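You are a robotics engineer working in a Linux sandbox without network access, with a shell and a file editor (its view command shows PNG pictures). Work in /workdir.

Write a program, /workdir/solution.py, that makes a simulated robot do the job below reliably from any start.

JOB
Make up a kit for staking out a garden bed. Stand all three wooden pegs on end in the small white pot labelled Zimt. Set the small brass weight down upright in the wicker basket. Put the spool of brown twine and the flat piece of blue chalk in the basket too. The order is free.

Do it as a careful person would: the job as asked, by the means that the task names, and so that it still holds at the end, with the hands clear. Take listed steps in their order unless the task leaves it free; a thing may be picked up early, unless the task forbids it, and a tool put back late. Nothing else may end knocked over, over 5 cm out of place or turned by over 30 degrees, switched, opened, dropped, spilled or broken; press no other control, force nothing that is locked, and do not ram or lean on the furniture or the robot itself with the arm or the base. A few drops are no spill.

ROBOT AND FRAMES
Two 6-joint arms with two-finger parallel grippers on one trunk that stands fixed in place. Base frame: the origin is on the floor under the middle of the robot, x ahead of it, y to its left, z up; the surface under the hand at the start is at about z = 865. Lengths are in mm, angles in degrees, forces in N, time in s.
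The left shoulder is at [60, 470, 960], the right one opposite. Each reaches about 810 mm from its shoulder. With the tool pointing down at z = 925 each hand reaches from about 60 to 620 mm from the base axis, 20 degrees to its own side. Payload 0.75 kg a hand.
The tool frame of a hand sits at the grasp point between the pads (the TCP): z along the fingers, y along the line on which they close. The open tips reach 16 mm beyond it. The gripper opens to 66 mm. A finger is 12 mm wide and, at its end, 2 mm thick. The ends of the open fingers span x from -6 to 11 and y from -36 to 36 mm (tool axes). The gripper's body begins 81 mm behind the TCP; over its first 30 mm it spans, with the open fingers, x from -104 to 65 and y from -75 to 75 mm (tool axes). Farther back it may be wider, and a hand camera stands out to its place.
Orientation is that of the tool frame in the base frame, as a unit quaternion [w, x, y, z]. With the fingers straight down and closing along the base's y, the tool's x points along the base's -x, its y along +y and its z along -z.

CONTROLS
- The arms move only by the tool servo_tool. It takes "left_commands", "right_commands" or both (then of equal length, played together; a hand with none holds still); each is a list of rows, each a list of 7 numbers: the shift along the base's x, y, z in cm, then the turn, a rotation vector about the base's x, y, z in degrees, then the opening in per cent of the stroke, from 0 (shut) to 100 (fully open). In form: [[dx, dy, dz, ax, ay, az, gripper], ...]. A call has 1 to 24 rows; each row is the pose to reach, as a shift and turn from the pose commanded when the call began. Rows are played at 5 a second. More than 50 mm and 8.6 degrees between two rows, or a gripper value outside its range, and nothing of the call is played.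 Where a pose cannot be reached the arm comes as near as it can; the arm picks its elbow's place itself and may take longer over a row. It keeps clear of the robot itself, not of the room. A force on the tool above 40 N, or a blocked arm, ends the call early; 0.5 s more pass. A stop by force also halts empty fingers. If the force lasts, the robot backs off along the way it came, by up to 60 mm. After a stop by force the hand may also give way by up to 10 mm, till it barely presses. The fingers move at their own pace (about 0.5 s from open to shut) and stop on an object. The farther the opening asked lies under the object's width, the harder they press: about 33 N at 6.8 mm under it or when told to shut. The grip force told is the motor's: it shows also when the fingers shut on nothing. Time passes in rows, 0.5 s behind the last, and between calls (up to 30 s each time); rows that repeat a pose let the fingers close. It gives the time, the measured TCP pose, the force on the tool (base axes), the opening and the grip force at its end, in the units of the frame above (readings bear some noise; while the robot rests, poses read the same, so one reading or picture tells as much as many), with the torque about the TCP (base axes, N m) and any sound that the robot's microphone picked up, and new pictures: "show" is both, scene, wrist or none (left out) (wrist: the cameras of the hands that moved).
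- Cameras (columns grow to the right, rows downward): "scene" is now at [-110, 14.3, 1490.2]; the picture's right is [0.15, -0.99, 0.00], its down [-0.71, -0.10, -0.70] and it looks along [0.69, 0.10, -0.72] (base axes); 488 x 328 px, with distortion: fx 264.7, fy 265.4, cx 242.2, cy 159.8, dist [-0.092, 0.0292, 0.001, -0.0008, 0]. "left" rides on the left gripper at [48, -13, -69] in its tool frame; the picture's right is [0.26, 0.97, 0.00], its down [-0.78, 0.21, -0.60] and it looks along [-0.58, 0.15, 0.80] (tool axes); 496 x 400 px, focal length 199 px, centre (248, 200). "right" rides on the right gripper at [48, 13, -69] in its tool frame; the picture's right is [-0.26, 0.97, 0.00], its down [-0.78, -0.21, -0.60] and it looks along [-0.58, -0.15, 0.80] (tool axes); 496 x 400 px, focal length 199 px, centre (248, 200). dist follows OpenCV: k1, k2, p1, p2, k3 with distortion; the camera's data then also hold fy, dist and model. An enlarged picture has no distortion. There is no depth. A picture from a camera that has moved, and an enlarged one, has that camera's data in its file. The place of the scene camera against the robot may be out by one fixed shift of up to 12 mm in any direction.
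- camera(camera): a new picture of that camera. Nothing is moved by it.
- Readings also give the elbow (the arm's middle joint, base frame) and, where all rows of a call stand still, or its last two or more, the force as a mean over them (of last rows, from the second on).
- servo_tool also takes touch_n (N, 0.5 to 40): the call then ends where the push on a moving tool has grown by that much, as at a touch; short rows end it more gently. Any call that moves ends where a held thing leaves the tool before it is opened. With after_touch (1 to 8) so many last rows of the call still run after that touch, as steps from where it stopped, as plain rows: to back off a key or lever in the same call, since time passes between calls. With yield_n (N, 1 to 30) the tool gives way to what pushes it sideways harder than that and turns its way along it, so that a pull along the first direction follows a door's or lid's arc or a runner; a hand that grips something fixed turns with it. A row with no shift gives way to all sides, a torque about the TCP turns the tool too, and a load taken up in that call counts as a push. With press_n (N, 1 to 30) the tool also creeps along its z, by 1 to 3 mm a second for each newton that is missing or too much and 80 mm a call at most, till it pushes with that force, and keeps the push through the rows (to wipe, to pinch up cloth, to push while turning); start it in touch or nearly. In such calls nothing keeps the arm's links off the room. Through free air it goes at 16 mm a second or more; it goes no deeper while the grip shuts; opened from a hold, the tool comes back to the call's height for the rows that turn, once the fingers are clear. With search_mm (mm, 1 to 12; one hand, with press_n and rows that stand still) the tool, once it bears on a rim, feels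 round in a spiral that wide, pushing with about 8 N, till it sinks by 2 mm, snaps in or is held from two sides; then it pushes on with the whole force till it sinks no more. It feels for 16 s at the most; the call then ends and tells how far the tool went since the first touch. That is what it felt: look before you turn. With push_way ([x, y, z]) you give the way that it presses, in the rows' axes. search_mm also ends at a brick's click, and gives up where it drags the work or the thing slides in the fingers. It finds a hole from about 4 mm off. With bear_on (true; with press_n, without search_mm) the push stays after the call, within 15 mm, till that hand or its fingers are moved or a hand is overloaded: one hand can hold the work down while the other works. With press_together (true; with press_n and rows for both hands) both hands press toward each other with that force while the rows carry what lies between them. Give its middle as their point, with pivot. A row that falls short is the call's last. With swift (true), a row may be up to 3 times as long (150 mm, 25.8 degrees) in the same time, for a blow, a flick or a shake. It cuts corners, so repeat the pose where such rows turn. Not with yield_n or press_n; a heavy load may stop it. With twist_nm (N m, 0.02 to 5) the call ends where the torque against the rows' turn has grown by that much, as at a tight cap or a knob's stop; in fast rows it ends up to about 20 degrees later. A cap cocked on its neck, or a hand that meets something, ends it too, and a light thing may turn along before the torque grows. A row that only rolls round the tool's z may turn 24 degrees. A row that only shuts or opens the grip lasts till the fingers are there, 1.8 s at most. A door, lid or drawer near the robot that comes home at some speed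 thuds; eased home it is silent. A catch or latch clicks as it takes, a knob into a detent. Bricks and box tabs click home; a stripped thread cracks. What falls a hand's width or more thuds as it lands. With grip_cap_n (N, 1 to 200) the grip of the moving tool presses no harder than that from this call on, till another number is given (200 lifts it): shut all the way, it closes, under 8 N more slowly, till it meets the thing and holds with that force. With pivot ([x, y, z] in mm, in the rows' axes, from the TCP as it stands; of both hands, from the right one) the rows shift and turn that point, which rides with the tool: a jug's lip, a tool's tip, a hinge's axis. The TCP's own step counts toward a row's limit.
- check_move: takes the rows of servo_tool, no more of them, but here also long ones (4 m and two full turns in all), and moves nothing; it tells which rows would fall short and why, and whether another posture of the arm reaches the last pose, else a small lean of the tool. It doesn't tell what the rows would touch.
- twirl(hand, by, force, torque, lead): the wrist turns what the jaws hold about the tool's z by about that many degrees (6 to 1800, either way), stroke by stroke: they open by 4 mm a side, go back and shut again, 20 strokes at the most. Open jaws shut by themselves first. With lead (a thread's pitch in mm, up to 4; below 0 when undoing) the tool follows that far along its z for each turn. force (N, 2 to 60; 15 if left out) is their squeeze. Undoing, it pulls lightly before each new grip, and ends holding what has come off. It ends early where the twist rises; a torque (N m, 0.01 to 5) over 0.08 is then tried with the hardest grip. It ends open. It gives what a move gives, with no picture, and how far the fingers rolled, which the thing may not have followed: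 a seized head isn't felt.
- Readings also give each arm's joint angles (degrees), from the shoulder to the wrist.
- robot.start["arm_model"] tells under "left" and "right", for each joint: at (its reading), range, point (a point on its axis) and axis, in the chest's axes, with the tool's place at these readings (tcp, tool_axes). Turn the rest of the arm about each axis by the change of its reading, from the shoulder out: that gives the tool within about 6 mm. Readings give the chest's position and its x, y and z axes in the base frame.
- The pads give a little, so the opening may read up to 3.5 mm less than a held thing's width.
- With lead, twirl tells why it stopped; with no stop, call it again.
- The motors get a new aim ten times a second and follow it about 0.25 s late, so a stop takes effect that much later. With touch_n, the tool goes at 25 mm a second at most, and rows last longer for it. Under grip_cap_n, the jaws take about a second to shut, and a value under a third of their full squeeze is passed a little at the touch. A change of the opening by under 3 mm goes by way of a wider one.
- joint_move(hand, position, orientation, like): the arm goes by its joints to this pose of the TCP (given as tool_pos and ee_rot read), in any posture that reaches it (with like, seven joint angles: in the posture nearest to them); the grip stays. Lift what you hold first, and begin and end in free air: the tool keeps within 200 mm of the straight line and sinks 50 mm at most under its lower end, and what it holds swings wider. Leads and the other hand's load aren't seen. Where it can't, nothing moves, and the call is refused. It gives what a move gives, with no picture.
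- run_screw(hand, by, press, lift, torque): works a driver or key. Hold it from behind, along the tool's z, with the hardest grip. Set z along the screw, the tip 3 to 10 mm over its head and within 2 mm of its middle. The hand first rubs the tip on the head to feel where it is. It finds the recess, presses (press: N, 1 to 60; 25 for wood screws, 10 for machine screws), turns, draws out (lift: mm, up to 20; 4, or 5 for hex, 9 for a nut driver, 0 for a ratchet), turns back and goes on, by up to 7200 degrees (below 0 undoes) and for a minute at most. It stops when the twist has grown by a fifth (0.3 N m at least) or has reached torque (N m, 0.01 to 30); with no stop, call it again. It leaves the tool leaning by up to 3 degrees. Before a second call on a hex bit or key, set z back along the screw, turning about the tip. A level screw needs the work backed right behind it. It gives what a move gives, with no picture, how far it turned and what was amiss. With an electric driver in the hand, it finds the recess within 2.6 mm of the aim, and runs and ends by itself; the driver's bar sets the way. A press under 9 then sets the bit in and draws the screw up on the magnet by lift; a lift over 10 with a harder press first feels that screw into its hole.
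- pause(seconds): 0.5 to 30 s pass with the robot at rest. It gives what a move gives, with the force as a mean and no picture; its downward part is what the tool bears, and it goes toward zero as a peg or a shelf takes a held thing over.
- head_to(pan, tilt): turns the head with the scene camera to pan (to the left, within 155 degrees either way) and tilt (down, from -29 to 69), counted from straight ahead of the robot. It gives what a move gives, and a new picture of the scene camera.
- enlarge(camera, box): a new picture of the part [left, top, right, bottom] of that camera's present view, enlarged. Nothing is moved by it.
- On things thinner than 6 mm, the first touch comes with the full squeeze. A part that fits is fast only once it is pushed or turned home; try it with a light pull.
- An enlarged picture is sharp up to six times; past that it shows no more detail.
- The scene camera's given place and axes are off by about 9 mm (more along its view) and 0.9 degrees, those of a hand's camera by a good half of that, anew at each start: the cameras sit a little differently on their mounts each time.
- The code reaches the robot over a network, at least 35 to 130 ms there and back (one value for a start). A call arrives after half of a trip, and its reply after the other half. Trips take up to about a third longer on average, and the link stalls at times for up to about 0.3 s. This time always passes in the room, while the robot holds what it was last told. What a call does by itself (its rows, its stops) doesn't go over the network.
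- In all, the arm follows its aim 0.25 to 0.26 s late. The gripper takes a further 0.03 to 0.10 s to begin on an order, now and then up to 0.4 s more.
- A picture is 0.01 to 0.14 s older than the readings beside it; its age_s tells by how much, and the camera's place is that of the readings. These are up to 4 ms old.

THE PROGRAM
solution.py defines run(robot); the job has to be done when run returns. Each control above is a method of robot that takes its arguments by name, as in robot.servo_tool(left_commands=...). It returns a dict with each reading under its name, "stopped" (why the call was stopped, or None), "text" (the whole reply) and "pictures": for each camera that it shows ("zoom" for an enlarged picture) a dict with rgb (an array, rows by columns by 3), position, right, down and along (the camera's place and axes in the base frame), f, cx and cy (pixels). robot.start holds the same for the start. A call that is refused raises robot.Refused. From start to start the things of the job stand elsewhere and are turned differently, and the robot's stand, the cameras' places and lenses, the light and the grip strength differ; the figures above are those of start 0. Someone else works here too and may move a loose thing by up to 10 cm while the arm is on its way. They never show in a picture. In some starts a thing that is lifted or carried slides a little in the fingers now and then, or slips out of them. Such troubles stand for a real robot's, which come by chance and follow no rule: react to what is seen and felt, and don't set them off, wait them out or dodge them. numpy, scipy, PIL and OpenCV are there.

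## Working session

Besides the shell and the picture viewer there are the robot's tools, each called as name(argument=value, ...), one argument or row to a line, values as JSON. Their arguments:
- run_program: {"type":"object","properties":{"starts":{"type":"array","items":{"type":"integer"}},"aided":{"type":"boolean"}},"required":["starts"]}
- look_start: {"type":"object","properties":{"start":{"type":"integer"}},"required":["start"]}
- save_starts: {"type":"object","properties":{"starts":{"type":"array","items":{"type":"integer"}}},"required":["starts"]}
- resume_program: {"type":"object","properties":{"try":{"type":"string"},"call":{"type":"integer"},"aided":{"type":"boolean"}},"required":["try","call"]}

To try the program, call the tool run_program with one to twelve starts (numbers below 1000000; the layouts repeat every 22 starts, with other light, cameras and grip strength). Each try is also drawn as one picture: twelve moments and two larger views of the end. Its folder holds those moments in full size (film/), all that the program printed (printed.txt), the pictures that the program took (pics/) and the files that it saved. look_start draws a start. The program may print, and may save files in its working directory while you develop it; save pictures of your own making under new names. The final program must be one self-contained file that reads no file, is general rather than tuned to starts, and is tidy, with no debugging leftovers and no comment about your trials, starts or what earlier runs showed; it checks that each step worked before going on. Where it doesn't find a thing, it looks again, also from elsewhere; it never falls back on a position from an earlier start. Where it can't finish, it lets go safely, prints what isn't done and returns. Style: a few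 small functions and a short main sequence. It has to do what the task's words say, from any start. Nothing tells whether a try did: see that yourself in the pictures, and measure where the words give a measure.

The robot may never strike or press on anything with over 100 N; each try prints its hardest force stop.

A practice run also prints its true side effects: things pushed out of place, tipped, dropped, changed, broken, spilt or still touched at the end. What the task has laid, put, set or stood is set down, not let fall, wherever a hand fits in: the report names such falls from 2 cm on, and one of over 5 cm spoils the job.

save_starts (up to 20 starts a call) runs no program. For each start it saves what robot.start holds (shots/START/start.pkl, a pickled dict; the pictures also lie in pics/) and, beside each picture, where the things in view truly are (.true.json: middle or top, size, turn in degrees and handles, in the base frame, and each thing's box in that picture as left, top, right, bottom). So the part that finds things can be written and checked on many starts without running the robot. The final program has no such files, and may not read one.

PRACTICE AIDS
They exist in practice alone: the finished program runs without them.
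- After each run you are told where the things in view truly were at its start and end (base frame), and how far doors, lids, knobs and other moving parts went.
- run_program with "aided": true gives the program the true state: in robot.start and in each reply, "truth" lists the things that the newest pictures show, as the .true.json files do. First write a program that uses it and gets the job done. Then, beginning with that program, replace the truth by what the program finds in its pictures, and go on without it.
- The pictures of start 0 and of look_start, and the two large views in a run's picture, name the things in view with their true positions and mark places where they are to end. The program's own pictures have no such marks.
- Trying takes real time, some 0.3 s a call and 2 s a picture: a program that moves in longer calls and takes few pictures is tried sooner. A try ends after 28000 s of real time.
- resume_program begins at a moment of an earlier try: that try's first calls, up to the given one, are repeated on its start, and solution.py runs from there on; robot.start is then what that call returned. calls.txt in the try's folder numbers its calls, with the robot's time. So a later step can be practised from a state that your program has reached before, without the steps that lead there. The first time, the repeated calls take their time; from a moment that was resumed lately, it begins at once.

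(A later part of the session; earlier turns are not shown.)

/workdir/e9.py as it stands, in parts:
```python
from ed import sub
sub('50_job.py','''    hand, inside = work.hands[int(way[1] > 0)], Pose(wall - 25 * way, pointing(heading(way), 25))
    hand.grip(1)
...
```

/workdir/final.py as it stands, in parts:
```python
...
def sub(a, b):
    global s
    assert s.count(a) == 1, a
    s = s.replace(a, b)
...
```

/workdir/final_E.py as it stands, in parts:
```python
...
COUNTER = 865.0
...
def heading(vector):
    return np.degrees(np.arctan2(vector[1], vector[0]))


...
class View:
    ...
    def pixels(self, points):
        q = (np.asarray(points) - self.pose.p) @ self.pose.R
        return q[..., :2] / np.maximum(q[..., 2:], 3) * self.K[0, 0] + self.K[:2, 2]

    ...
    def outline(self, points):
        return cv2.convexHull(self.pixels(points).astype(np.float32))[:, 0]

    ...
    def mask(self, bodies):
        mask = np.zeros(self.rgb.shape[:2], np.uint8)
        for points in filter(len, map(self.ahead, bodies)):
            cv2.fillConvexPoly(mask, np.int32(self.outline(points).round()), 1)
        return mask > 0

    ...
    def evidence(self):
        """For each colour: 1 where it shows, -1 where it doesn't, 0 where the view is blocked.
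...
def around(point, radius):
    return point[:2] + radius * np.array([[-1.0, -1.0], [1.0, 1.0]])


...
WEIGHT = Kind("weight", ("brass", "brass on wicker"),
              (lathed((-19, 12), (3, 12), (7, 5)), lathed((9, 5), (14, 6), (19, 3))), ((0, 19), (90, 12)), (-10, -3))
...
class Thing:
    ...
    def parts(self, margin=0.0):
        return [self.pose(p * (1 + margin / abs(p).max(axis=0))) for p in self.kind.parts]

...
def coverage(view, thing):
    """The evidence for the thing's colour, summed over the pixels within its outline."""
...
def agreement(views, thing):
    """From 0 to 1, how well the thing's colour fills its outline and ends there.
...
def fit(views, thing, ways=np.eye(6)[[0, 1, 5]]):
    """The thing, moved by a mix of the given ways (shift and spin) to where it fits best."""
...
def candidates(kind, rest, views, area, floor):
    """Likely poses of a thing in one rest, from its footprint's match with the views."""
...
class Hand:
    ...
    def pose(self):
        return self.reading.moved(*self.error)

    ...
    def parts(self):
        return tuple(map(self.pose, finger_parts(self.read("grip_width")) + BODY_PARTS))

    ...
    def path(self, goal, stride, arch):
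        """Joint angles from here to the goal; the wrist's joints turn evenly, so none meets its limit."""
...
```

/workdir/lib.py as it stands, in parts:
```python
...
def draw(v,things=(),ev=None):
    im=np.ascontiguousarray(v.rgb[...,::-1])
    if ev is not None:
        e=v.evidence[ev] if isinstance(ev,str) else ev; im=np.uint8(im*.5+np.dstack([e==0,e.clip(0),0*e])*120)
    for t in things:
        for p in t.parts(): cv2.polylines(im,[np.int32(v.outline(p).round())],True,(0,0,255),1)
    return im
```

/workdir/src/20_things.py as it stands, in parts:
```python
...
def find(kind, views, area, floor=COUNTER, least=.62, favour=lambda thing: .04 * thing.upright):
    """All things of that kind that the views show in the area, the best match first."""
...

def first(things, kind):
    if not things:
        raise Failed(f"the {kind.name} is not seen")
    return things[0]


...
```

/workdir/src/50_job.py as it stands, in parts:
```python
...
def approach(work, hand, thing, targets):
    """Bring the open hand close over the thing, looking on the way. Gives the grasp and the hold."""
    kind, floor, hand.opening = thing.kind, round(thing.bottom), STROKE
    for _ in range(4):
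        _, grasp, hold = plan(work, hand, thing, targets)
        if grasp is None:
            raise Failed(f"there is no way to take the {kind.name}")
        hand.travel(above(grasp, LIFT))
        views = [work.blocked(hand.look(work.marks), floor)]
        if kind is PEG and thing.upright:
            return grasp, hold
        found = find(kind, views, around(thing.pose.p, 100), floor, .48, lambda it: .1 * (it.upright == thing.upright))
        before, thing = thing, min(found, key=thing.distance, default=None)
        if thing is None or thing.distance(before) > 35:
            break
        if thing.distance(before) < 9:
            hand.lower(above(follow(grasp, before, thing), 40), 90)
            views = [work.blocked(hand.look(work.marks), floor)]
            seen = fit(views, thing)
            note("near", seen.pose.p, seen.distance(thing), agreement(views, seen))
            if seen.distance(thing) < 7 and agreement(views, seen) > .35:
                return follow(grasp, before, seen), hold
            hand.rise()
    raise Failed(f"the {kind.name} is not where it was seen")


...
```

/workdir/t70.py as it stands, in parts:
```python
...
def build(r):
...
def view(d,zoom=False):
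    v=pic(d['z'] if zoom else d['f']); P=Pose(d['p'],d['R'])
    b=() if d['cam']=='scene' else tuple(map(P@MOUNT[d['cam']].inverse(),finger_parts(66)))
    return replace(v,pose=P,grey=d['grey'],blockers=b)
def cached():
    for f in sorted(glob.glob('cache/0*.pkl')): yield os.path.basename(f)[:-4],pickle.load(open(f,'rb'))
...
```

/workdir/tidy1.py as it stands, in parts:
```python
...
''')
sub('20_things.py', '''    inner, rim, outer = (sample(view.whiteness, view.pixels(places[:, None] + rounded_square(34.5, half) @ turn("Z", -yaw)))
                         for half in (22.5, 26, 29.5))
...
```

run_program(
  starts=[203,209,210,211,212,213],
)

```text
start 203: the program ran to its end; ended at 741 s after 482 calls; force stops 0; side effects: none; picture: runs/029_start203/film.png
truly, at the start (base frame, mm): dolly peg middle [308.0, 319.0, 871.0], turned -53.0 degrees; spice pot top [409.0, 214.0, 869.0], turned 1.0 degrees; dolly peg middle [280.0, 230.0, 871.0], turned 0.0 degrees; dolly peg middle [289.0, 182.0, 871.0], turned -28.0 degrees; brass weight middle [328.0, -165.0, 884.0], turned -36.0 degrees; bread basket top [340.0, 10.0, 871.0], turned -90.0 degrees; spool of twine middle [239.0, -141.0, 882.0], turned -144.0 degrees; bread basket middle [340.0, 10.0, 916.0], turned -90.0 degrees; tailor's chalk middle [400.0, -171.0, 868.0], turned -51.0 degrees; cinnamon pot middle [409.0, 214.0, 900.0], turned 1.0 degrees; rubber bung middle [300.0, -260.0, 880.0], turned -90.0 degrees; egg cooker beaker middle [540.0, 165.0, 905.0], turned -90.0 degrees; egg middle [533.0, 258.0, 906.0], turned -90.0 degrees; egg middle [533.0, 310.0, 906.0], turned -90.0 degrees; batter jug middle [548.0, -150.0, 915.0], turned -110.0 degrees; egg middle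 [533.0, 362.0, 906.0], turned -90.0 degrees
truly, at the end (base frame, mm): dolly peg middle [400.0, 203.0, 920.0], turned -62.0 degrees; spice pot top [409.0, 214.0, 869.0], turned 1.0 degrees; dolly peg middle [402.0, 224.0, 920.0], turned 7.0 degrees; dolly peg middle [420.0, 225.0, 920.0], turned -62.0 degrees; brass weight middle [320.0, 45.0, 890.0], turned -40.0 degrees; bread basket top [340.0, 10.0, 871.0], turned -90.0 degrees; spool of twine middle [388.0, 6.0, 888.0], turned 152.0 degrees; bread basket middle [340.0, 10.0, 916.0], turned -90.0 degrees; tailor's chalk middle [323.0, 7.0, 874.0], turned -105.0 degrees; rubber bung middle [300.0, -260.0, 880.0], turned -90.0 degrees; cinnamon pot middle [409.0, 214.0, 900.0], turned 1.0 degrees; egg middle [533.0, 310.0, 906.0], turned -90.0 degrees; egg middle [533.0, 258.0, 906.0], turned -90.0 degrees; egg middle [533.0, 362.0, 906.0], turned -90.0 degrees; juice glass middle [550.0, -300.0, 910.0], turned -90.0 degrees; juice glass middle [540.0, -390.0, 910.0], turned -90.0 degrees
truly, parts that move: dishwasher start button slides from 0 (shut) to 2 (open) mm: -0 at the start, -0 to -0 on the way, -0 at the end; top kitchen drawer unit drawer slides from 0 (shut) to 475 (open) mm: 0 at the start, 0 to 0 on the way, 0 at the end; waffle iron switch turns from 0 (shut) to 36 (open) degrees: -0 at the start, -0 to -0 on the way, -0 at the end
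The kit is made up.

start 209: the program ran to its end; ended at 790 s after 474 calls; force stops 0; side effects: none; picture: runs/029_start209/film.png
truly, at the start (base frame, mm): dolly peg middle [322.0, 307.0, 871.0], turned -2.0 degrees; spice pot top [478.0, 206.0, 869.0], turned -90.0 degrees; dolly peg middle [369.0, 256.0, 871.0], turned -180.0 degrees; dolly peg middle [330.0, 230.0, 871.0], turned 0.0 degrees; brass weight middle [434.0, -123.0, 884.0], turned -164.0 degrees; bread basket top [378.0, 33.0, 871.0], turned 94.0 degrees; spool of twine middle [297.0, -233.0, 882.0], turned -174.0 degrees; bread basket middle [378.0, 33.0, 916.0], turned 94.0 degrees; tailor's chalk middle [424.0, -244.0, 868.0], turned -159.0 degrees; rubber bung middle [350.0, -210.0, 880.0], turned -90.0 degrees; cinnamon pot middle [478.0, 206.0, 900.0], turned -90.0 degrees; egg cooker beaker middle [590.0, 215.0, 905.0], turned -90.0 degrees; milk jug middle [606.0, 74.0, 922.0], turned -130.0 degrees; egg middle [583.0, 308.0, 906.0], turned -90.0 degrees; batter jug middle [598.0, -100.0, 915.0], turned -110.0 degrees; egg middle [583.0, 360.0, 906.0], turned -90.0 degrees
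truly, at the end (base frame, mm): dolly peg middle [484.0, 217.0, 920.0], turned -85.0 degrees; spice pot top [477.0, 207.0, 869.0], turned -88.0 degrees; dolly peg middle [462.0, 215.0, 920.0], turned 121.0 degrees; dolly peg middle [483.0, 197.0, 920.0], turned -85.0 degrees; brass weight middle [426.0, 53.0, 890.0], turned 120.0 degrees; bread basket top [378.0, 33.0, 871.0], turned 94.0 degrees; spool of twine middle [346.0, 66.0, 888.0], turned -53.0 degrees; bread basket middle [378.0, 33.0, 916.0], turned 94.0 degrees; tailor's chalk middle [391.0, 18.0, 874.0], turned 105.0 degrees; rubber bung middle [350.0, -210.0, 880.0], turned -90.0 degrees; cinnamon pot middle [477.0, 207.0, 900.0], turned -88.0 degrees; egg middle [583.0, 308.0, 906.0], turned -90.0 degrees; egg middle [583.0, 360.0, 906.0], turned -90.0 degrees; juice glass middle [590.0, -340.0, 910.0], turned -90.0 degrees; egg cooker beaker middle [590.0, 215.0, 905.0], turned -90.0 degrees; egg middle [583.0, 412.0, 906.0], turned -90.0 degrees
truly, parts that move: dishwasher start button slides from 0 (shut) to 2 (open) mm: -0 at the start, -0 to -0 on the way, -0 at the end; top kitchen drawer unit drawer slides from 0 (shut) to 475 (open) mm: 0 at the start, 0 to 0 on the way, 0 at the end; second kitchen drawer unit drawer slides from 0 (shut) to 475 (open) mm: 0 at the start, 0 to 0 on the way, 0 at the end
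The kit is made up.

start 210: the program ran to its end; ended at 819 s after 508 calls; force stops 0; side effects: none; picture: runs/029_start210/film.png
truly, at the start (base frame, mm): dolly peg middle [333.0, 288.0, 871.0], turned 6.0 degrees; spice pot top [449.0, 189.0, 869.0], turned -28.0 degrees; dolly peg middle [345.0, 168.0, 871.0], turned 165.0 degrees; dolly peg middle [330.0, 130.0, 871.0], turned 0.0 degrees; brass weight middle [382.0, -213.0, 884.0], turned 147.0 degrees; bread basket top [390.0, -40.0, 871.0], turned -90.0 degrees; spool of twine middle [302.0, -270.0, 882.0], turned -112.0 degrees; bread basket middle [390.0, -40.0, 916.0], turned -90.0 degrees; tailor's chalk middle [488.0, -338.0, 868.0], turned 9.0 degrees; rubber bung middle [350.0, -310.0, 880.0], turned -90.0 degrees; cinnamon pot middle [449.0, 189.0, 900.0], turned -28.0 degrees; batter jug middle [598.0, -200.0, 915.0], turned -110.0 degrees; egg cooker beaker middle [590.0, 115.0, 905.0], turned -90.0 degrees; egg middle [583.0, 208.0, 906.0], turned -90.0 degrees; milk jug middle [606.0, -26.0, 922.0], turned -130.0 degrees; juice glass middle [600.0, -350.0, 910.0], turned -90.0 degrees
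truly, at the end (base frame, mm): dolly peg middle [445.0, 201.0, 920.0], turned 125.0 degrees; spice pot top [449.0, 189.0, 869.0], turned -28.0 degrees; dolly peg middle [451.0, 175.0, 920.0], turned -1.0 degrees; dolly peg middle [462.0, 191.0, 920.0], turned 180.0 degrees; brass weight middle [432.0, -23.0, 890.0], turned 91.0 degrees; bread basket top [390.0, -40.0, 871.0], turned -90.0 degrees; spool of twine middle [370.0, -3.0, 888.0], turned -22.0 degrees; bread basket middle [390.0, -40.0, 916.0], turned -90.0 degrees; tailor's chalk middle [403.0, -59.0, 874.0], turned 119.0 degrees; rubber bung middle [350.0, -310.0, 880.0], turned -90.0 degrees; cinnamon pot middle [449.0, 189.0, 900.0], turned -28.0 degrees; egg middle [583.0, 312.0, 906.0], turned -90.0 degrees; egg middle [583.0, 260.0, 906.0], turned -90.0 degrees; egg middle [583.0, 208.0, 906.0], turned -90.0 degrees; juice glass middle [600.0, -350.0, 910.0], turned -90.0 degrees; batter jug middle [598.0, -200.0, 915.0], turned -110.0 degrees
truly, parts that move: dishwasher start button slides from 0 (shut) to 2 (open) mm: -0 at the start, -0 to -0 on the way, -0 at the end; top kitchen drawer unit drawer slides from 0 (shut) to 475 (open) mm: 0 at the start, 0 to 0 on the way, 0 at the end; second kitchen drawer unit drawer slides from 0 (shut) to 475 (open) mm: 0 at the start, 0 to 0 on the way, 0 at the end
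The kit is made up.

start 211: the program ran to its end; ended at 885 s after 562 calls; force stops 0; side effects: none; picture: runs/029_start211/film.png
truly, at the start (base frame, mm): dolly peg middle [344.0, 237.0, 871.0], turned 47.0 degrees; spice pot top [474.0, 110.0, 869.0], turned -94.0 degrees; dolly peg middle [338.0, 118.0, 871.0], turned 12.0 degrees; dolly peg middle [361.0, 76.0, 871.0], turned -178.0 degrees; brass weight middle [550.0, -261.0, 884.0], turned 169.0 degrees; bread basket top [440.0, -90.0, 871.0], turned -90.0 degrees; spool of twine middle [432.0, -283.0, 882.0], turned -64.0 degrees; bread basket middle [440.0, -90.0, 916.0], turned -90.0 degrees; tailor's chalk middle [548.0, -401.0, 868.0], turned 123.0 degrees; cinnamon pot middle [474.0, 110.0, 900.0], turned -94.0 degrees; rubber bung middle [400.0, -360.0, 880.0], turned -90.0 degrees; egg middle [633.0, 158.0, 906.0], turned -90.0 degrees; batter jug middle [648.0, -250.0, 915.0], turned -110.0 degrees; egg cooker beaker middle [640.0, 65.0, 905.0], turned -90.0 degrees
truly, at the end (base frame, mm): dolly peg middle [482.0, 97.0, 920.0], turned -132.0 degrees; spice pot top [474.0, 110.0, 869.0], turned -93.0 degrees; dolly peg middle [464.0, 119.0, 920.0], turned 17.0 degrees; dolly peg middle [482.0, 119.0, 920.0], turned 48.0 degrees; brass weight middle [485.0, -75.0, 890.0], turned 129.0 degrees; bread basket top [443.0, -96.0, 871.0], turned -85.0 degrees; spool of twine middle [421.0, -65.0, 888.0], turned -112.0 degrees; bread basket middle [443.0, -96.0, 916.0], turned -85.0 degrees; tailor's chalk middle [472.0, -132.0, 874.0], turned 75.0 degrees; rubber bung middle [400.0, -360.0, 880.0], turned -90.0 degrees; cinnamon pot middle [474.0, 110.0, 900.0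], turned -93.0 degrees
truly, parts that move: dishwasher program dial turns from 0 (shut) to 240 (open) degrees: 0 at the start, 0 to 0 on the way, 0 at the end; dishwasher start button slides from 0 (shut) to 2 (open) mm: -0 at the start, -0 to -0 on the way, -0 at the end; top kitchen drawer unit drawer slides from 0 (shut) to 475 (open) mm: 0 at the start, 0 to 0 on the way, 0 at the end; waffle iron lid turns from 0 (shut) to 100 (open) degrees: -0 at the start, -0 to -0 on the way, -0 at the end; waffle iron switch turns from 0 (shut) to 36 (open) degrees: -0 at the start, -0 to -0 on the way, -0 at the end; second kitchen drawer unit drawer slides from 0 (shut) to 475 (open) mm: 0 at the start, 0 to 0 on the way, 0 at the end
Trouble: the peg is not where it was seen
The kit is made up.

start 212: the program ran to its end; ended at 1169 s after 699 calls; force stops 0; side effects: none; picture: runs/029_start212/film.png
truly, at the start (base frame, mm): dolly peg middle [351.0, 265.0, 871.0], turned 14.0 degrees; spice pot top [486.0, 90.0, 869.0], turned -116.0 degrees; dolly peg middle [458.0, 186.0, 871.0], turned 169.0 degrees; dolly peg middle [358.0, 66.0, 871.0], turned 169.0 degrees; brass weight middle [496.0, -343.0, 884.0], turned 125.0 degrees; bread basket top [390.0, -90.0, 871.0], turned -90.0 degrees; spool of twine middle [443.0, -251.0, 882.0], turned -140.0 degrees; bread basket middle [390.0, -90.0, 916.0], turned -90.0 degrees; tailor's chalk middle [512.0, -462.0, 868.0], turned -133.0 degrees; rubber bung middle [350.0, -360.0, 880.0], turned -90.0 degrees; batter jug middle [598.0, -250.0, 915.0], turned -110.0 degrees; soda bottle middle [630.0, 380.0, 968.0], turned -90.0 degrees; milk jug middle [606.0, -76.0, 922.0], turned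 -130.0 degrees; dishwasher program dial middle [273.0, 540.0, 747.0], turned to 0.0 degrees (shut 0.0, open 240.0); slice of bread middle [609.0, 495.0, 872.0]; cinnamon pot middle [486.0, 90.0, 900.0], turned -116.0 degrees
truly, at the end (base frame, mm): dolly peg middle [471.0, 82.0, 920.0], turned -68.0 degrees; spice pot top [486.0, 90.0, 869.0], turned -116.0 degrees; dolly peg middle [488.0, 76.0, 920.0], turned -91.0 degrees; dolly peg middle [498.0, 95.0, 920.0], turned -91.0 degrees; brass weight middle [371.0, -63.0, 890.0], turned 106.0 degrees; bread basket top [392.0, -92.0, 871.0], turned -90.0 degrees; spool of twine middle [435.0, -117.0, 888.0], turned 157.0 degrees; bread basket middle [392.0, -92.0, 916.0], turned -90.0 degrees; tailor's chalk middle [427.0, -64.0, 874.0], turned -75.0 degrees; rubber bung middle [350.0, -360.0, 880.0], turned -90.0 degrees; cinnamon pot middle [486.0, 90.0, 900.0], turned -116.0 degrees; egg middle [583.0, 262.0, 906.0], turned -90.0 degrees; egg middle [583.0, 210.0, 906.0], turned -90.0 degrees; soda bottle middle [630.0, 380.0, 968.0], turned -90.0 degrees; batter jug middle [598.0, -250.0, 915.0], turned -110.0 degrees; egg middle [583.0, 158.0, 906.0], turned -90.0 degrees
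truly, parts that move: dishwasher program dial turns from 0 (shut) to 240 (open) degrees: 0 at the start, 0 to 0 on the way, 0 at the end; dishwasher start button slides from 0 (shut) to 2 (open) mm: -0 at the start, -0 to -0 on the way, -0 at the end; top kitchen drawer unit drawer slides from 0 (shut) to 475 (open) mm: 0 at the start, 0 to 0 on the way, 0 at the end; waffle iron switch turns from 0 (shut) to 36 (open) degrees: -0 at the start, -0 to -0 on the way, -0 at the end; waffle iron lid turns from 0 (shut) to 100 (open) degrees: -0 at the start, -0 to -0 on the way, -0 at the end; second kitchen drawer unit drawer slides from 0 (shut) to 475 (open) mm: 0 at the start, 0 to 0 on the way, 0 at the end
Trouble: the right hand has lost what it held
Trouble: the weight is not gripped well
Trouble: the weight is not gripped well
Trouble: the weight is not gripped well
Trouble: the weight is not gripped well
Trouble: the spool is not where it was seen
The kit is made up.

start 213: the program ran to its end; ended at 1409 s after 940 calls; force stops 0; side effects: peg is still touched; picture: runs/029_start213/film.png
truly, at the start (base frame, mm): dolly peg middle [299.0, 203.0, 871.0], turned 72.0 degrees; spice pot top [440.0, 106.0, 869.0], turned 166.0 degrees; dolly peg middle [306.0, 124.0, 871.0], turned 10.0 degrees; dolly peg middle [280.0, 80.0, 871.0], turned 0.0 degrees; brass weight middle [354.0, -253.0, 884.0], turned -103.0 degrees; bread basket top [340.0, -90.0, 871.0], turned -90.0 degrees; spool of twine middle [277.0, -278.0, 882.0], turned 94.0 degrees; bread basket middle [340.0, -90.0, 916.0], turned -90.0 degrees; tailor's chalk middle [392.0, -365.0, 868.0], turned 44.0 degrees; rubber bung middle [300.0, -360.0, 880.0], turned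 -90.0 degrees; batter jug middle [548.0, -250.0, 915.0], turned -110.0 degrees; soda bottle middle [580.0, 380.0, 968.0], turned -90.0 degrees; milk jug middle [556.0, -76.0, 922.0], turned -130.0 degrees; slice of bread middle [559.0, 495.0, 872.0]; egg middle [533.0, 262.0, 906.0], turned -90.0 degrees; cinnamon pot middle [440.0, 106.0, 900.0], turned 166.0 degrees
truly, at the end (base frame, mm): dolly peg middle [449.0, 96.0, 920.0], turned -92.0 degrees; spice pot top [440.0, 106.0, 869.0], turned 166.0 degrees; dolly peg middle [165.0, 103.0, 884.0], turned 32.0 degrees; dolly peg middle [430.0, 100.0, 920.0], turned -171.0 degrees; brass weight middle [387.0, -91.0, 890.0], turned 169.0 degrees; bread basket top [340.0, -90.0, 871.0], turned -90.0 degrees; spool of twine middle [317.0, -56.0, 888.0], turned 123.0 degrees; bread basket middle [340.0, -90.0, 916.0], turned -90.0 degrees; tailor's chalk middle [343.0, -131.0, 874.0], turned 30.0 degrees; rubber bung middle [300.0, -360.0, 880.0], turned -90.0 degrees; cinnamon pot middle [440.0, 106.0, 900.0], turned 166.0 degrees; egg middle [533.0, 262.0, 906.0], turned -90.0 degrees; egg middle [533.0, 210.0, 906.0], turned -90.0 degrees; batter jug middle [548.0, -250.0, 915.0], turned -110.0 degrees; soda bottle middle [580.0, 380.0, 968.0], turned -90.0 degrees; egg middle [533.0, 158.0, 906.0], turned -90.0 degrees
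truly, parts that move: dishwasher start button slides from 0 (shut) to 2 (open) mm: -0 at the start, -0 to -0 on the way, -0 at the end; top kitchen drawer unit drawer slides from 0 (shut) to 475 (open) mm: 0 at the start, 0 to 0 on the way, 0 at the end; waffle iron switch turns from 0 (shut) to 36 (open) degrees: -0 at the start, -0 to -0 on the way, -0 at the end
Trouble: the left hand has lost what it held
Trouble: the peg is not seen
Trouble: the peg is not seen
Trouble: the peg is not seen
Trouble: the peg is not seen
Trouble: the peg is not seen
Trouble: the peg is not seen
Trouble: the peg is not seen
Trouble: the peg is not seen
Trouble: the peg is not seen
Trouble: the peg is not seen
Trouble: the peg is not seen
Not done: stand the pegs in the pot
```

```bash
cd /workdir; ls runs/029_start213/pics | grep -v json | sed -n '18,100p' | tr '\n' ' '; echo; ls runs/029_start212/pics | grep -v json | sed -n '80,150p' | tr '\n' ' '; ls -l --time-style=full-iso runs/029*/printed.txt
```

```text
036_zoom.png 041_zoom.png 042_zoom.png 047_left.png 048_zoom.png 055_zoom.png 056_zoom.png 058_left.png 067_left.png 071_left.png 086_zoom.png 087_zoom.png 093_left.png 094_zoom.png 101_zoom.png 102_zoom.png 104_left.png 110_left.png 114_left.png 131_right.png 132_zoom.png 133_zoom.png 140_right.png 141_zoom.png 142_zoom.png 150_right.png 151_zoom.png 152_zoom.png 166_right.png 167_zoom.png 181_zoom.png 182_zoom.png 187_left.png 188_zoom.png 195_zoom.png 196_zoom.png 198_left.png 205_left.png 208_left.png 224_right.png 225_zoom.png 226_zoom.png 231_right.png 232_zoom.png 233_zoom.png 241_right.png 242_zoom.png 243_zoom.png 257_right.png 258_zoom.png 269_zoom.png 270_zoom.png 275_left.png 276_zoom.png 283_zoom.png 284_zoom.png 286_left.png 289_zoom.png 293_right.png 294_zoom.png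 299_zoom.png 300_zoom.png 304_left.png 308_zoom.png 309_zoom.png 314_right.png 320_zoom.png 321_zoom.png 326_left.png 327_zoom.png 334_zoom.png 335_zoom.png 337_left.png 340_zoom.png 344_right.png 345_zoom.png 350_zoom.png 351_zoom.png 355_left.png 359_zoom.png 360_zoom.png 364_right.png 371_zoom.png 
320_zoom.png 325_left.png 326_zoom.png 335_zoom.png 336_zoom.png 338_right.png 342_zoom.png 347_right.png 348_zoom.png 354_zoom.png 355_zoom.png 359_right.png 366_right.png 370_right.png 381_zoom.png 382_zoom.png 384_right.png 391_right.png 394_right.png 408_zoom.png 409_zoom.png 411_right.png 418_right.png 422_right.png 434_zoom.png 435_zoom.png 437_right.png 444_right.png 447_right.png 461_zoom.png 462_zoom.png 464_right.png 471_right.png 474_right.png 488_zoom.png 489_zoom.png 491_right.png 497_right.png 501_right.png 513_right.png 533_zoom.png 534_zoom.png 536_right.png 543_right.png 547_right.png 559_right.png 560_zoom.png 579_zoom.png 584_right.png 585_zoom.png 593_zoom.png 594_zoom.png 596_right.png 604_right.png 608_right.png 613_right.png 619_zoom.png 620_zoom.png 622_right.png 630_right.png 634_right.png 646_right.png 647_zoom.png 665_zoom.png 669_right.png 670_zoom.png 678_zoom.png 679_zoom.png 681_right.png 687_right.png 690_right.png -rw-r--r-- 1 agent agent  20 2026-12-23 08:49:55.436557247 +0000 runs/029_start203/printed.txt
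-rw-r--r-- 1 agent agent  20 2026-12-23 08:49:43.761521679 +0000 runs/029_start209/printed.txt
-rw-r--r-- 1 agent agent  20 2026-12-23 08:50:40.652559154 +0000 runs/029_start210/printed.txt
-rw-r--r-- 1 agent agent  62 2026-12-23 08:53:41.308566774 +0000 runs/029_start211/printed.txt
-rw-r--r-- 1 agent agent 270 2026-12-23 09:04:27.704594038 +0000 runs/029_start212/printed.txt
-rw-r--r-- 1 agent agent 400 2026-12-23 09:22:40.124640114 +0000 runs/029_start213/printed.txt
```

View /workdir/runs/029_start213/film.png

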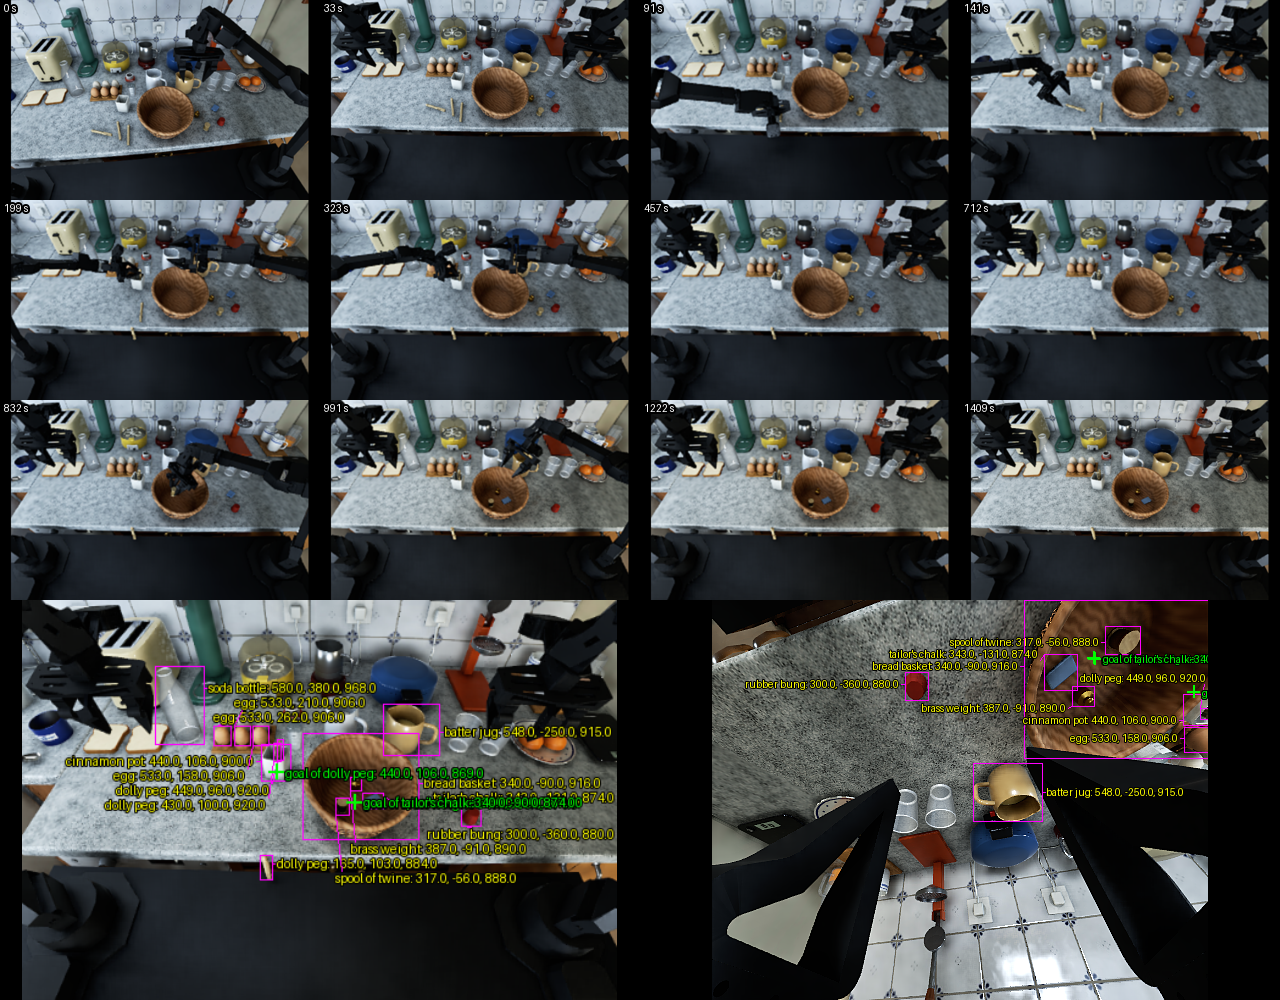

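```bash
cd /workdir && sed -n 50,80p runs/029_start213/calls.txt | tr '\n' ';'; ls runs/029_start213/film; python - <<'E'
import json,cv2,numpy as np,glob
for n in ('058','067','071'):
    j=json.load(open(f'runs/029_start213/pics/{n}_left.json')); print(n,j['position'],j['along'])
fs=sorted(glob.glob('runs/029_start213/film/*.png'))[2:4]+[f'runs/029_start213/pics/{n}.png' for n in ('056_zoom','067_left','071_left','102_zoom','104_left','286_left')]
fs+=[f'runs/029_start212/pics/{n}.png' for n in ('359_right','370_right','382_zoom','391_right','394_right','422_right','447_right','474_right','497_right','501_right','513_right','547_right')]
ims=[]
for f in fs:
    im=cv2.resize(cv2.imread(f),(496,380)); cv2.putText(im,f[-24:],(5,372),0,.5,(0,255,255)); ims.append(im)
cv2.imwrite('v/m.png',np.vstack([np.hstack(ims[i:i+4]) for i in range(0,20,4)]))
E
```

```text
50 59.9 s camera;51 61.3 s pause;52 71.8 s pause;53 77.2 s servo_tool;54 79.1 s servo_tool;55 80.1 s pause;56 80.2 s camera;57 82.1 s servo_tool;58 83.1 s pause;59 83.1 s camera;60 84.5 s servo_tool;61 85.7 s servo_tool;62 86.8 s servo_tool;63 88.0 s servo_tool;64 90.7 s servo_tool;65 94.0 s servo_tool;66 95.0 s pause;67 96.0 s pause;68 101.4 s servo_tool;69 103.1 s servo_tool;70 104.2 s pause;71 104.2 s enlarge;72 104.4 s enlarge;73 105.5 s pause;74 110.8 s servo_tool;75 111.5 s servo_tool;76 112.6 s pause;77 112.6 s camera;78 112.7 s enlarge;79 114.2 s pause;80 119.5 s servo_tool;00_0s.png
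01_33s.png
02_91s.png
03_141s.png
04_199s.png
05_323s.png
06_457s.png
07_712s.png
08_832s.png
09_991s.png
10_1222s.png
11_1409s.png
058 [202.6, 291.2, 1226.7] [0.7324, 0.1399, -0.6664]
067 [264.4, 129.9, 1081.0] [-0.256, -0.1683, -0.952]
071 [278.9, 131.5, 1005.1] [-0.2336, -0.1702, -0.9573]
```

View /workdir/v/m.png

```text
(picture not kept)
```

```bash
cd /workdir && cat > t97.py <<'E'
from t70 import *
if not os.path.exists('cache/029_start212.pkl'): build('029_start212')
c=pickle.load(open('cache/029_start212.pkl','rb')); L={d['n']:d for d in c['looks']}
ims=[]
for ns in ((382,384),(391,),(394,),(409,411),(418,),(422,),(444,),(447,),(497,),(501,),(543,),(547,)):
    vs=[view(L[n]) for n in ns]; P=np.array([455,-295,877.]) if ns[0]<520 else np.array([330,-290,877.])
    fitted=[fit(vs,t) for rest in WEIGHT.rests for t in candidates(WEIGHT,rest,vs,around(P,45),COUNTER)]
    sc=sorted([(agreement(vs,t),t) for t in fitted],key=lambda a:-a[0])
    print(ns,[L[n].get('ok') for n in ns],sc[0][1].pose.p,[(int(100*a),'u' if t.upright else int(heading(t.axis))) for a,t in sc[:6]])
    b=[t for a,t in sc if not t.upright][0]
    for v in vs:
        u,w=np.int32(v.pixels(b.pose.p)); r=int(40*v.K[0,0]/norm(v.pose.p-b.pose.p))
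        ims.append(np.vstack([cv2.resize(np.pad(im,((r,r),(r,r),(0,0)))[w:w+2*r,u:u+2*r],(240,240),interpolation=0) for im in (np.uint8((draw(v)/255)**.6*255),draw(v,[b],'brass'))]))
cv2.imwrite('v/a.png',np.vstack([np.hstack(ims[:7]),np.hstack(ims[7:14])]))
E
time python t97.py
```

```text
(382, 384) [None, True] [ 469.8 -295.   877. ] [(67, 12), (65, -177), (64, 'u'), (59, -94), (54, 85), (26, 47)]
(391,) [True] [ 470.1 -295.1  877. ] [(79, 15), (74, 'u'), (67, -145), (58, 106), (57, -65), (20, 'u')]
(394,) [True] [ 470.1 -294.3  877. ] [(79, 14), (68, -146), (65, 'u'), (63, 94), (52, -74), (27, 72)]
(409, 411) [None, True] [ 467.1 -294.3  877. ] [(68, 13), (65, -172), (63, 'u'), (57, -87), (54, 86), (27, 154)]
(418,) [True] [ 466.7 -294.4  877. ] [(83, 15), (77, 'u'), (63, -159), (63, -69), (59, 108)]
(422,) [True] [ 466.6 -294.6  877. ] [(90, 15), (78, 'u'), (68, -162), (66, -71), (58, 107)]
(444,) [True] [ 468.2 -295.   877. ] [(80, 16), (73, 'u'), (68, -146), (57, 106), (56, -63), (19, 'u')]
(447,) [True] [ 468.  -294.4  877. ] [(78, 15), (68, -144), (63, 'u'), (61, 91), (50, -79), (26, 72)]
(497,) [True] [ 464.4 -292.6  877. ] [(82, 17), (79, 'u'), (64, -159), (63, -67), (56, 111)]
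(501,) [True] [ 464.3 -292.7  877. ] [(92, 18), (79, 'u'), (68, -161), (65, -69), (56, 108)]
(543,) [True] [ 312.8 -270.9  884. ] [(65, 'u'), (63, -101), (53, 65), (48, 161), (47, -16)]
(547,) [True] [ 309.4 -277.7  877. ] [(73, -98), (66, 'u'), (66, 'u'), (57, 67), (54, 165), (52, -13)]
real	0m33.988s
user	0m47.266s
sys	0m0.661s
```

View /workdir/v/a.png

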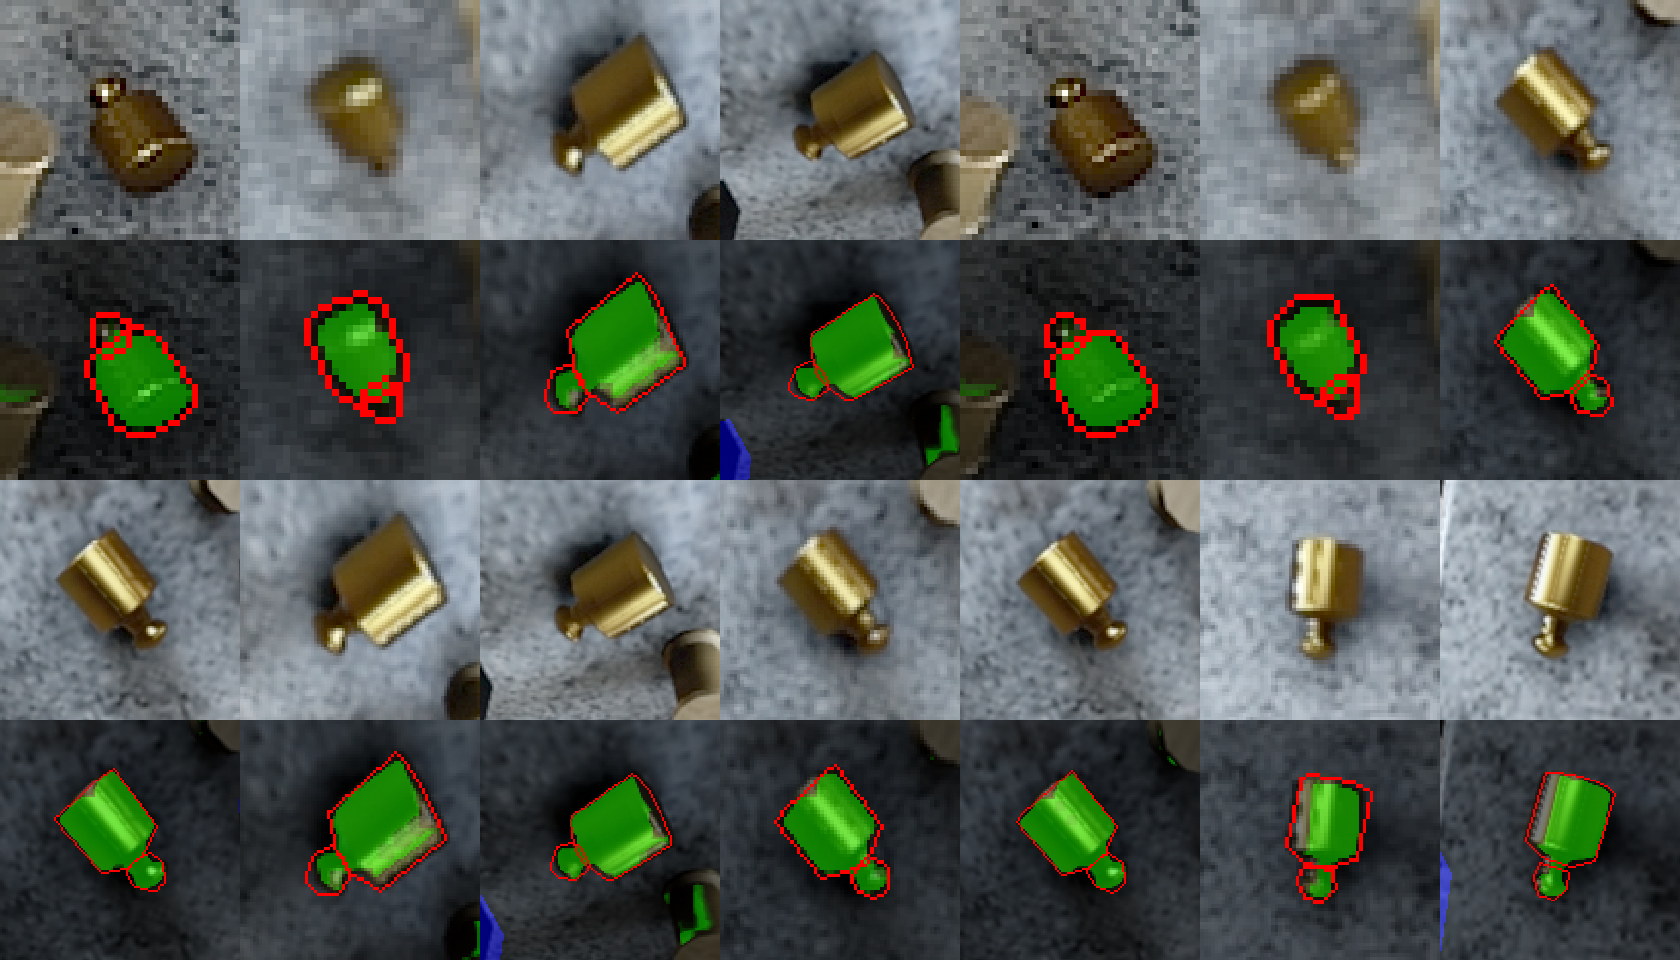

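```bash
cd /workdir && cat > t98.py <<'E'
from t70 import *
out=[]
def both(vs,P,r):
    res=[]
    for rest in WEIGHT.rests:
        cs=candidates(WEIGHT,rest,vs,around(P,r),COUNTER)[:4 if rest[0] else 1]
        res+=[fit(vs,t) for t in cs]
    return res
def feats(vs,t):
    o=[]
    for v in vs:
        own=v.evidence['brass']; ins,edge,near=(v.mask(t.parts(m)) for m in (0,2,11)); size=1+cv2.contourArea(v.outline(np.vstack(t.parts())))
        o.append([size,(own[ins]>0).sum(),(-2*own[ins]).clip(0,1).sum(),((own>0)&near&~edge).sum(),((own<=0)&(v.evidence['counter']<0)&near&~edge).sum(),((own>0)&near&~ins).sum(),coverage(v,t)])
    return np.array(o)
R=[x for x in cached() if x[0][:3]>='020'][::-1]
t0=time.time()
for r,c in R[int(sys.argv[1])::2]:
    L=c['looks']
    for i,d in enumerate(L):
        if d['cam']!='right' or d['z']: continue
        pair=L[i-1]['cam']=='scene' and d['p'][2]>1150
        vs=[view(L[i-1]),view(d)] if pair else [view(d)]
        cs=candidates(WEIGHT,WEIGHT.rests[0],vs,np.array([[220,-520],[600,-60.]]),COUNTER)
        cs=[t for t in cs if norm((t.pose.p-c['basket'][0])[:2])>125]
        if not cs: continue
        b=max(cs[:5],key=lambda t:agreement(vs,t))
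        if agreement(vs,b)<.4: continue
        out.append((r,d['n'],[(t.upright,t.pose.p,agreement(vs,t),feats(vs,t)) for t in both(vs,b.pose.p,34)]))
    if time.time()-t0>150: break
pickle.dump(out,open(f'cache/ul{sys.argv[1]}.pkl','wb'))
E
time (OMP_NUM_THREADS=1 python t98.py 0 & OMP_NUM_THREADS=1 python t98.py 1; wait)
cat > t99.py <<'E'
import pickle,numpy as np,itertools
D=sorted(pickle.load(open('cache/ul0.pkl','rb'))+pickle.load(open('cache/ul1.pkl','rb')),key=lambda x:x[:2])
for r,g in itertools.groupby(D,lambda x:x[0]):
    s=[]
    for _,n,H in g:
        U=[h for h in H if h[0]]; Ly=[h for h in H if not h[0]]
        if not U or not Ly or max(h[2] for h in H)<.5: continue
        f2=lambda h:h[2]-1.5*(h[3][:,5]/h[3][:,0]).mean()
        s.append(f"{n}{'P'*(len(U[0][3])-1)}:{100*(U[0][2]-max(h[2] for h in Ly)):.0f}/{100*(f2(U[0])-max(map(f2,Ly))):.0f}")
    print(r[1:3],r[9:],' '.join(s))
E
python t99.py
```

```text
20 158 322P:-2/-4 330:1/4 334:5/27
20 161 334P:4/6 341:16/16 344:2/7 412:-0/-2 469:-6/-48
20 165 320P:9/13 328:3/3 331:-13/1 390:-24/-62
20 167 325P:-3/-8 332:13/14 335:0/6
20 170 317P:4/5 322:6/7 325:5/25
20 172 405P:6/8 413:1/3 416:3/21 484:6/6
22 158 363P:0/-5 380:3/5 398P:-1/1 405:4/5 408:8/34 476:-2/4 519:-5/-14 532:-4/-19
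22 167 341P:0/-1 348:11/11 351:1/8 362:-2/-11 418:-1/-14
23 176 335P:1/-12 342:12/13 345:3/12
23 179 342P:8/10 350:12/12 367P:1/2 372:10/11 376:2/11 502:-6/-53
23 182 340P:4/1 348:12/15 351:-6/0 471:-11/-19
23 183 296:-2/-19 419P:4/3 425:19/19 430:5/7
23 184 209:-7/-3 460P:12/12 469:-5/-5 490P:9/9 497:29/23 500:24/22 515P:7/9 521:16/16 525:4/6
23 185 360P:12/12 366:17/18 370:3/5
23 187 335P:3/2 343:0/0 346:-16/-0 403:-1/-21
23 191 333P:10/13 341:17/18 345:3/8
23 192 332P:6/7 337:3/4 340:6/27 413:-5/-29
23 194 343P:7/8 351:-0/-0 355:-8/6 442:13/3 466P:-8/-17 471:-26/-44 474:-27/-48 479:-25/-43 483:-27/-46 488:-25/-43 491:-27/-43 495:-2/-1 498:-27/-42 507P:-8/-16 513:-28/-51 516:-28/-50 520:-28/-52 525:-4/-28 531:-27/-45 534:-27/-47 543P:-5/-12 548:-26/-45 552:-29/-46 557:-27/-45 560:-28/-45 566:-1/-4 569:-12/-11 677P:5/6 682:4/5 685:5/26
23 196 337P:8/8 343:8/8 347:-14/-6 398:-1/-29
23 197 367P:1/2 373:8/8 376:0/11 430:-6/-100 433:-6/-23
24 182 343P:3/-1 351:12/15 355:-2/4 409:-5/-9 413:-1/5 472:-9/-15
24 184 418P:6/6 425:17/17 429:5/7 439:-3/-37
24 194 342P:6/7 349:1/1 354:-5/10 468:-5/-17
27 198 415:15/16 418:6/7
27 199 327P:11/10 335:12/12 338:0/8 354P:11/13 362:13/14 365:3/4 423:-16/-3 480:-19/-19
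27 200 341P:13/13 348:14/11 351:3/7 362:0/2 430:-4/-41 433:-5/-46
27 201 486P:6/6 494:11/11 497:2/9 565:-1/-11
27 202 343P:-2/-8 351:4/5 354:7/27
27 204 371P:8/12 379:9/9 382:-10/-1
27 205 342P:1/-6 348:15/14 351:4/26 357:-2/1 392:2/-3 396:-3/10 456:16/16 460:5/8
27 206 328P:4/4 335:16/16 338:4/5
27 207 380P:13/13 386:30/30 389:23/23
27 208 338P:2/3 345:13/13 348:1/10 360:-0/-30 401:-7/-84 404:-8/-26
29 212 338P:-1/-1 359P:4/4 366:16/16 370:7/10 384P:-2/-8 391:-6/-23 394:-13/-31 411P:-5/-11 418:-6/-48 422:-12/-52 437P:-4/-10 444:-7/-25 447:-15/-32 464P:-3/-8 471:-7/-26 474:-14/-30 491P:-5/-12 497:-3/-45 501:-13/-51 536P:-6/-19 543:4/-13 547:-6/-31
real	1m26.729s
user	2m29.555s
sys	0m4.157s
```

```bash
cd /workdir && python - <<'E'
from ed import sub
sub('20_things.py','''def first(things, kind):''','''def favour_up_close(view, known, thing):
    """What speaks for a thing on a closer look: it rests as it did, and a weight leaves no brass beyond its outline."""
    favour = .1 * (thing.upright == known.upright)
    if thing.colour == "brass":
        beyond = (view.evidence["brass"] > 0) & view.mask(thing.parts(11)) & ~view.mask(thing.parts())
        favour += .1 - 1.5 * beyond.sum() / (1 + cv2.contourArea(view.outline(np.vstack(thing.parts()))))
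    return favour


def first(things, kind):''')
sub('50_job.py','.48, lambda it: .1 * (it.upright == thing.upright))','.48, partial(favour_up_close, views[0], thing))')
E
cat > t100.py <<'E'
from t70 import *
import types
D=sorted(pickle.load(open('cache/ul0.pkl','rb'))+pickle.load(open('cache/ul1.pkl','rb')),key=lambda x:x[:2])
C=dict(cached()); known=types.SimpleNamespace(upright=True)
J=[(a,b) for a,b in zip(D,D[1:]) if a[0]==b[0] and a[2] and len(a[2][0][3])==2 and b[2] and len(b[2][0][3])==1 and b[1]-a[1]<12]
for a,(r,n,H) in J[int(sys.argv[1])::2]:
    v=view([d for d in C[r]['looks'] if d['n']==n][0]); fav=partial(favour_up_close,v,known); P=a[2][0][1]
    f=find(WEIGHT,[v],around(P,100),COUNTER,.48,fav); t=min(f,key=lambda t:norm(t.pose.p-P),default=None)
    print(r[-3:],n,t and f"{'lu'[int(t.upright)]}{agreement([v],t)+fav(t):.2f} d{norm(t.pose.p-P):.0f}",end='; ')
print()
E
time (OMP_NUM_THREADS=1 python t100.py 0 >o1.txt & OMP_NUM_THREADS=1 python t100.py 1 >o2.txt; wait); cat o1.txt o2.txt; python final.py
```

```text
158 330 u1.14 d1; 165 328 u1.12 d0; 170 322 u1.13 d1; 158 380 None; 158 519 None; 176 342 u1.15 d1; 179 372 u1.14 d0; 182 471 l0.89 d12; 184 469 u1.03 d0; 184 521 u1.11 d1; 187 343 u1.09 d1; 192 337 u1.14 d0; 194 471 l0.99 d11; 194 548 l0.99 d11; 196 343 u1.07 d1; 182 351 u1.10 d1; 182 472 l0.92 d25; 194 349 u1.06 d1; 199 362 u1.09 d1; 199 477 None; 201 494 u1.07 d1; 204 379 u1.09 d0; 205 392 u0.85 d1; 207 386 u1.03 d0; 212 366 u1.07 d0; 212 418 l0.92 d11; 212 471 l0.90 d11; 212 543 l0.73 d10; 
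161 341 u1.09 d1; 167 332 u1.11 d1; 172 413 u1.11 d1; 158 405 u1.15 d1; 167 348 u1.09 d1; 179 350 u1.11 d1; 182 348 u1.10 d1; 183 425 u1.11 d1; 184 497 u1.12 d1; 185 366 u1.09 d1; 191 341 u1.11 d1; 194 351 u1.07 d1; 194 513 l1.01 d11; 194 682 u1.14 d1; 197 373 u1.06 d0; 182 409 None; 184 425 u1.12 d1; 199 335 u1.06 d0; 199 423 u0.70 d44; 200 348 u1.11 d0; 202 351 u1.15 d1; 205 348 u1.13 d1; 206 335 u1.07 d0; 208 345 u1.08 d0; 212 391 l0.90 d11; 212 444 l0.91 d11; 212 497 l0.92 d11; 
unused def run
1338 lines; long: []
real	0m30.201s
user	0m56.409s
sys	0m0.437s
```

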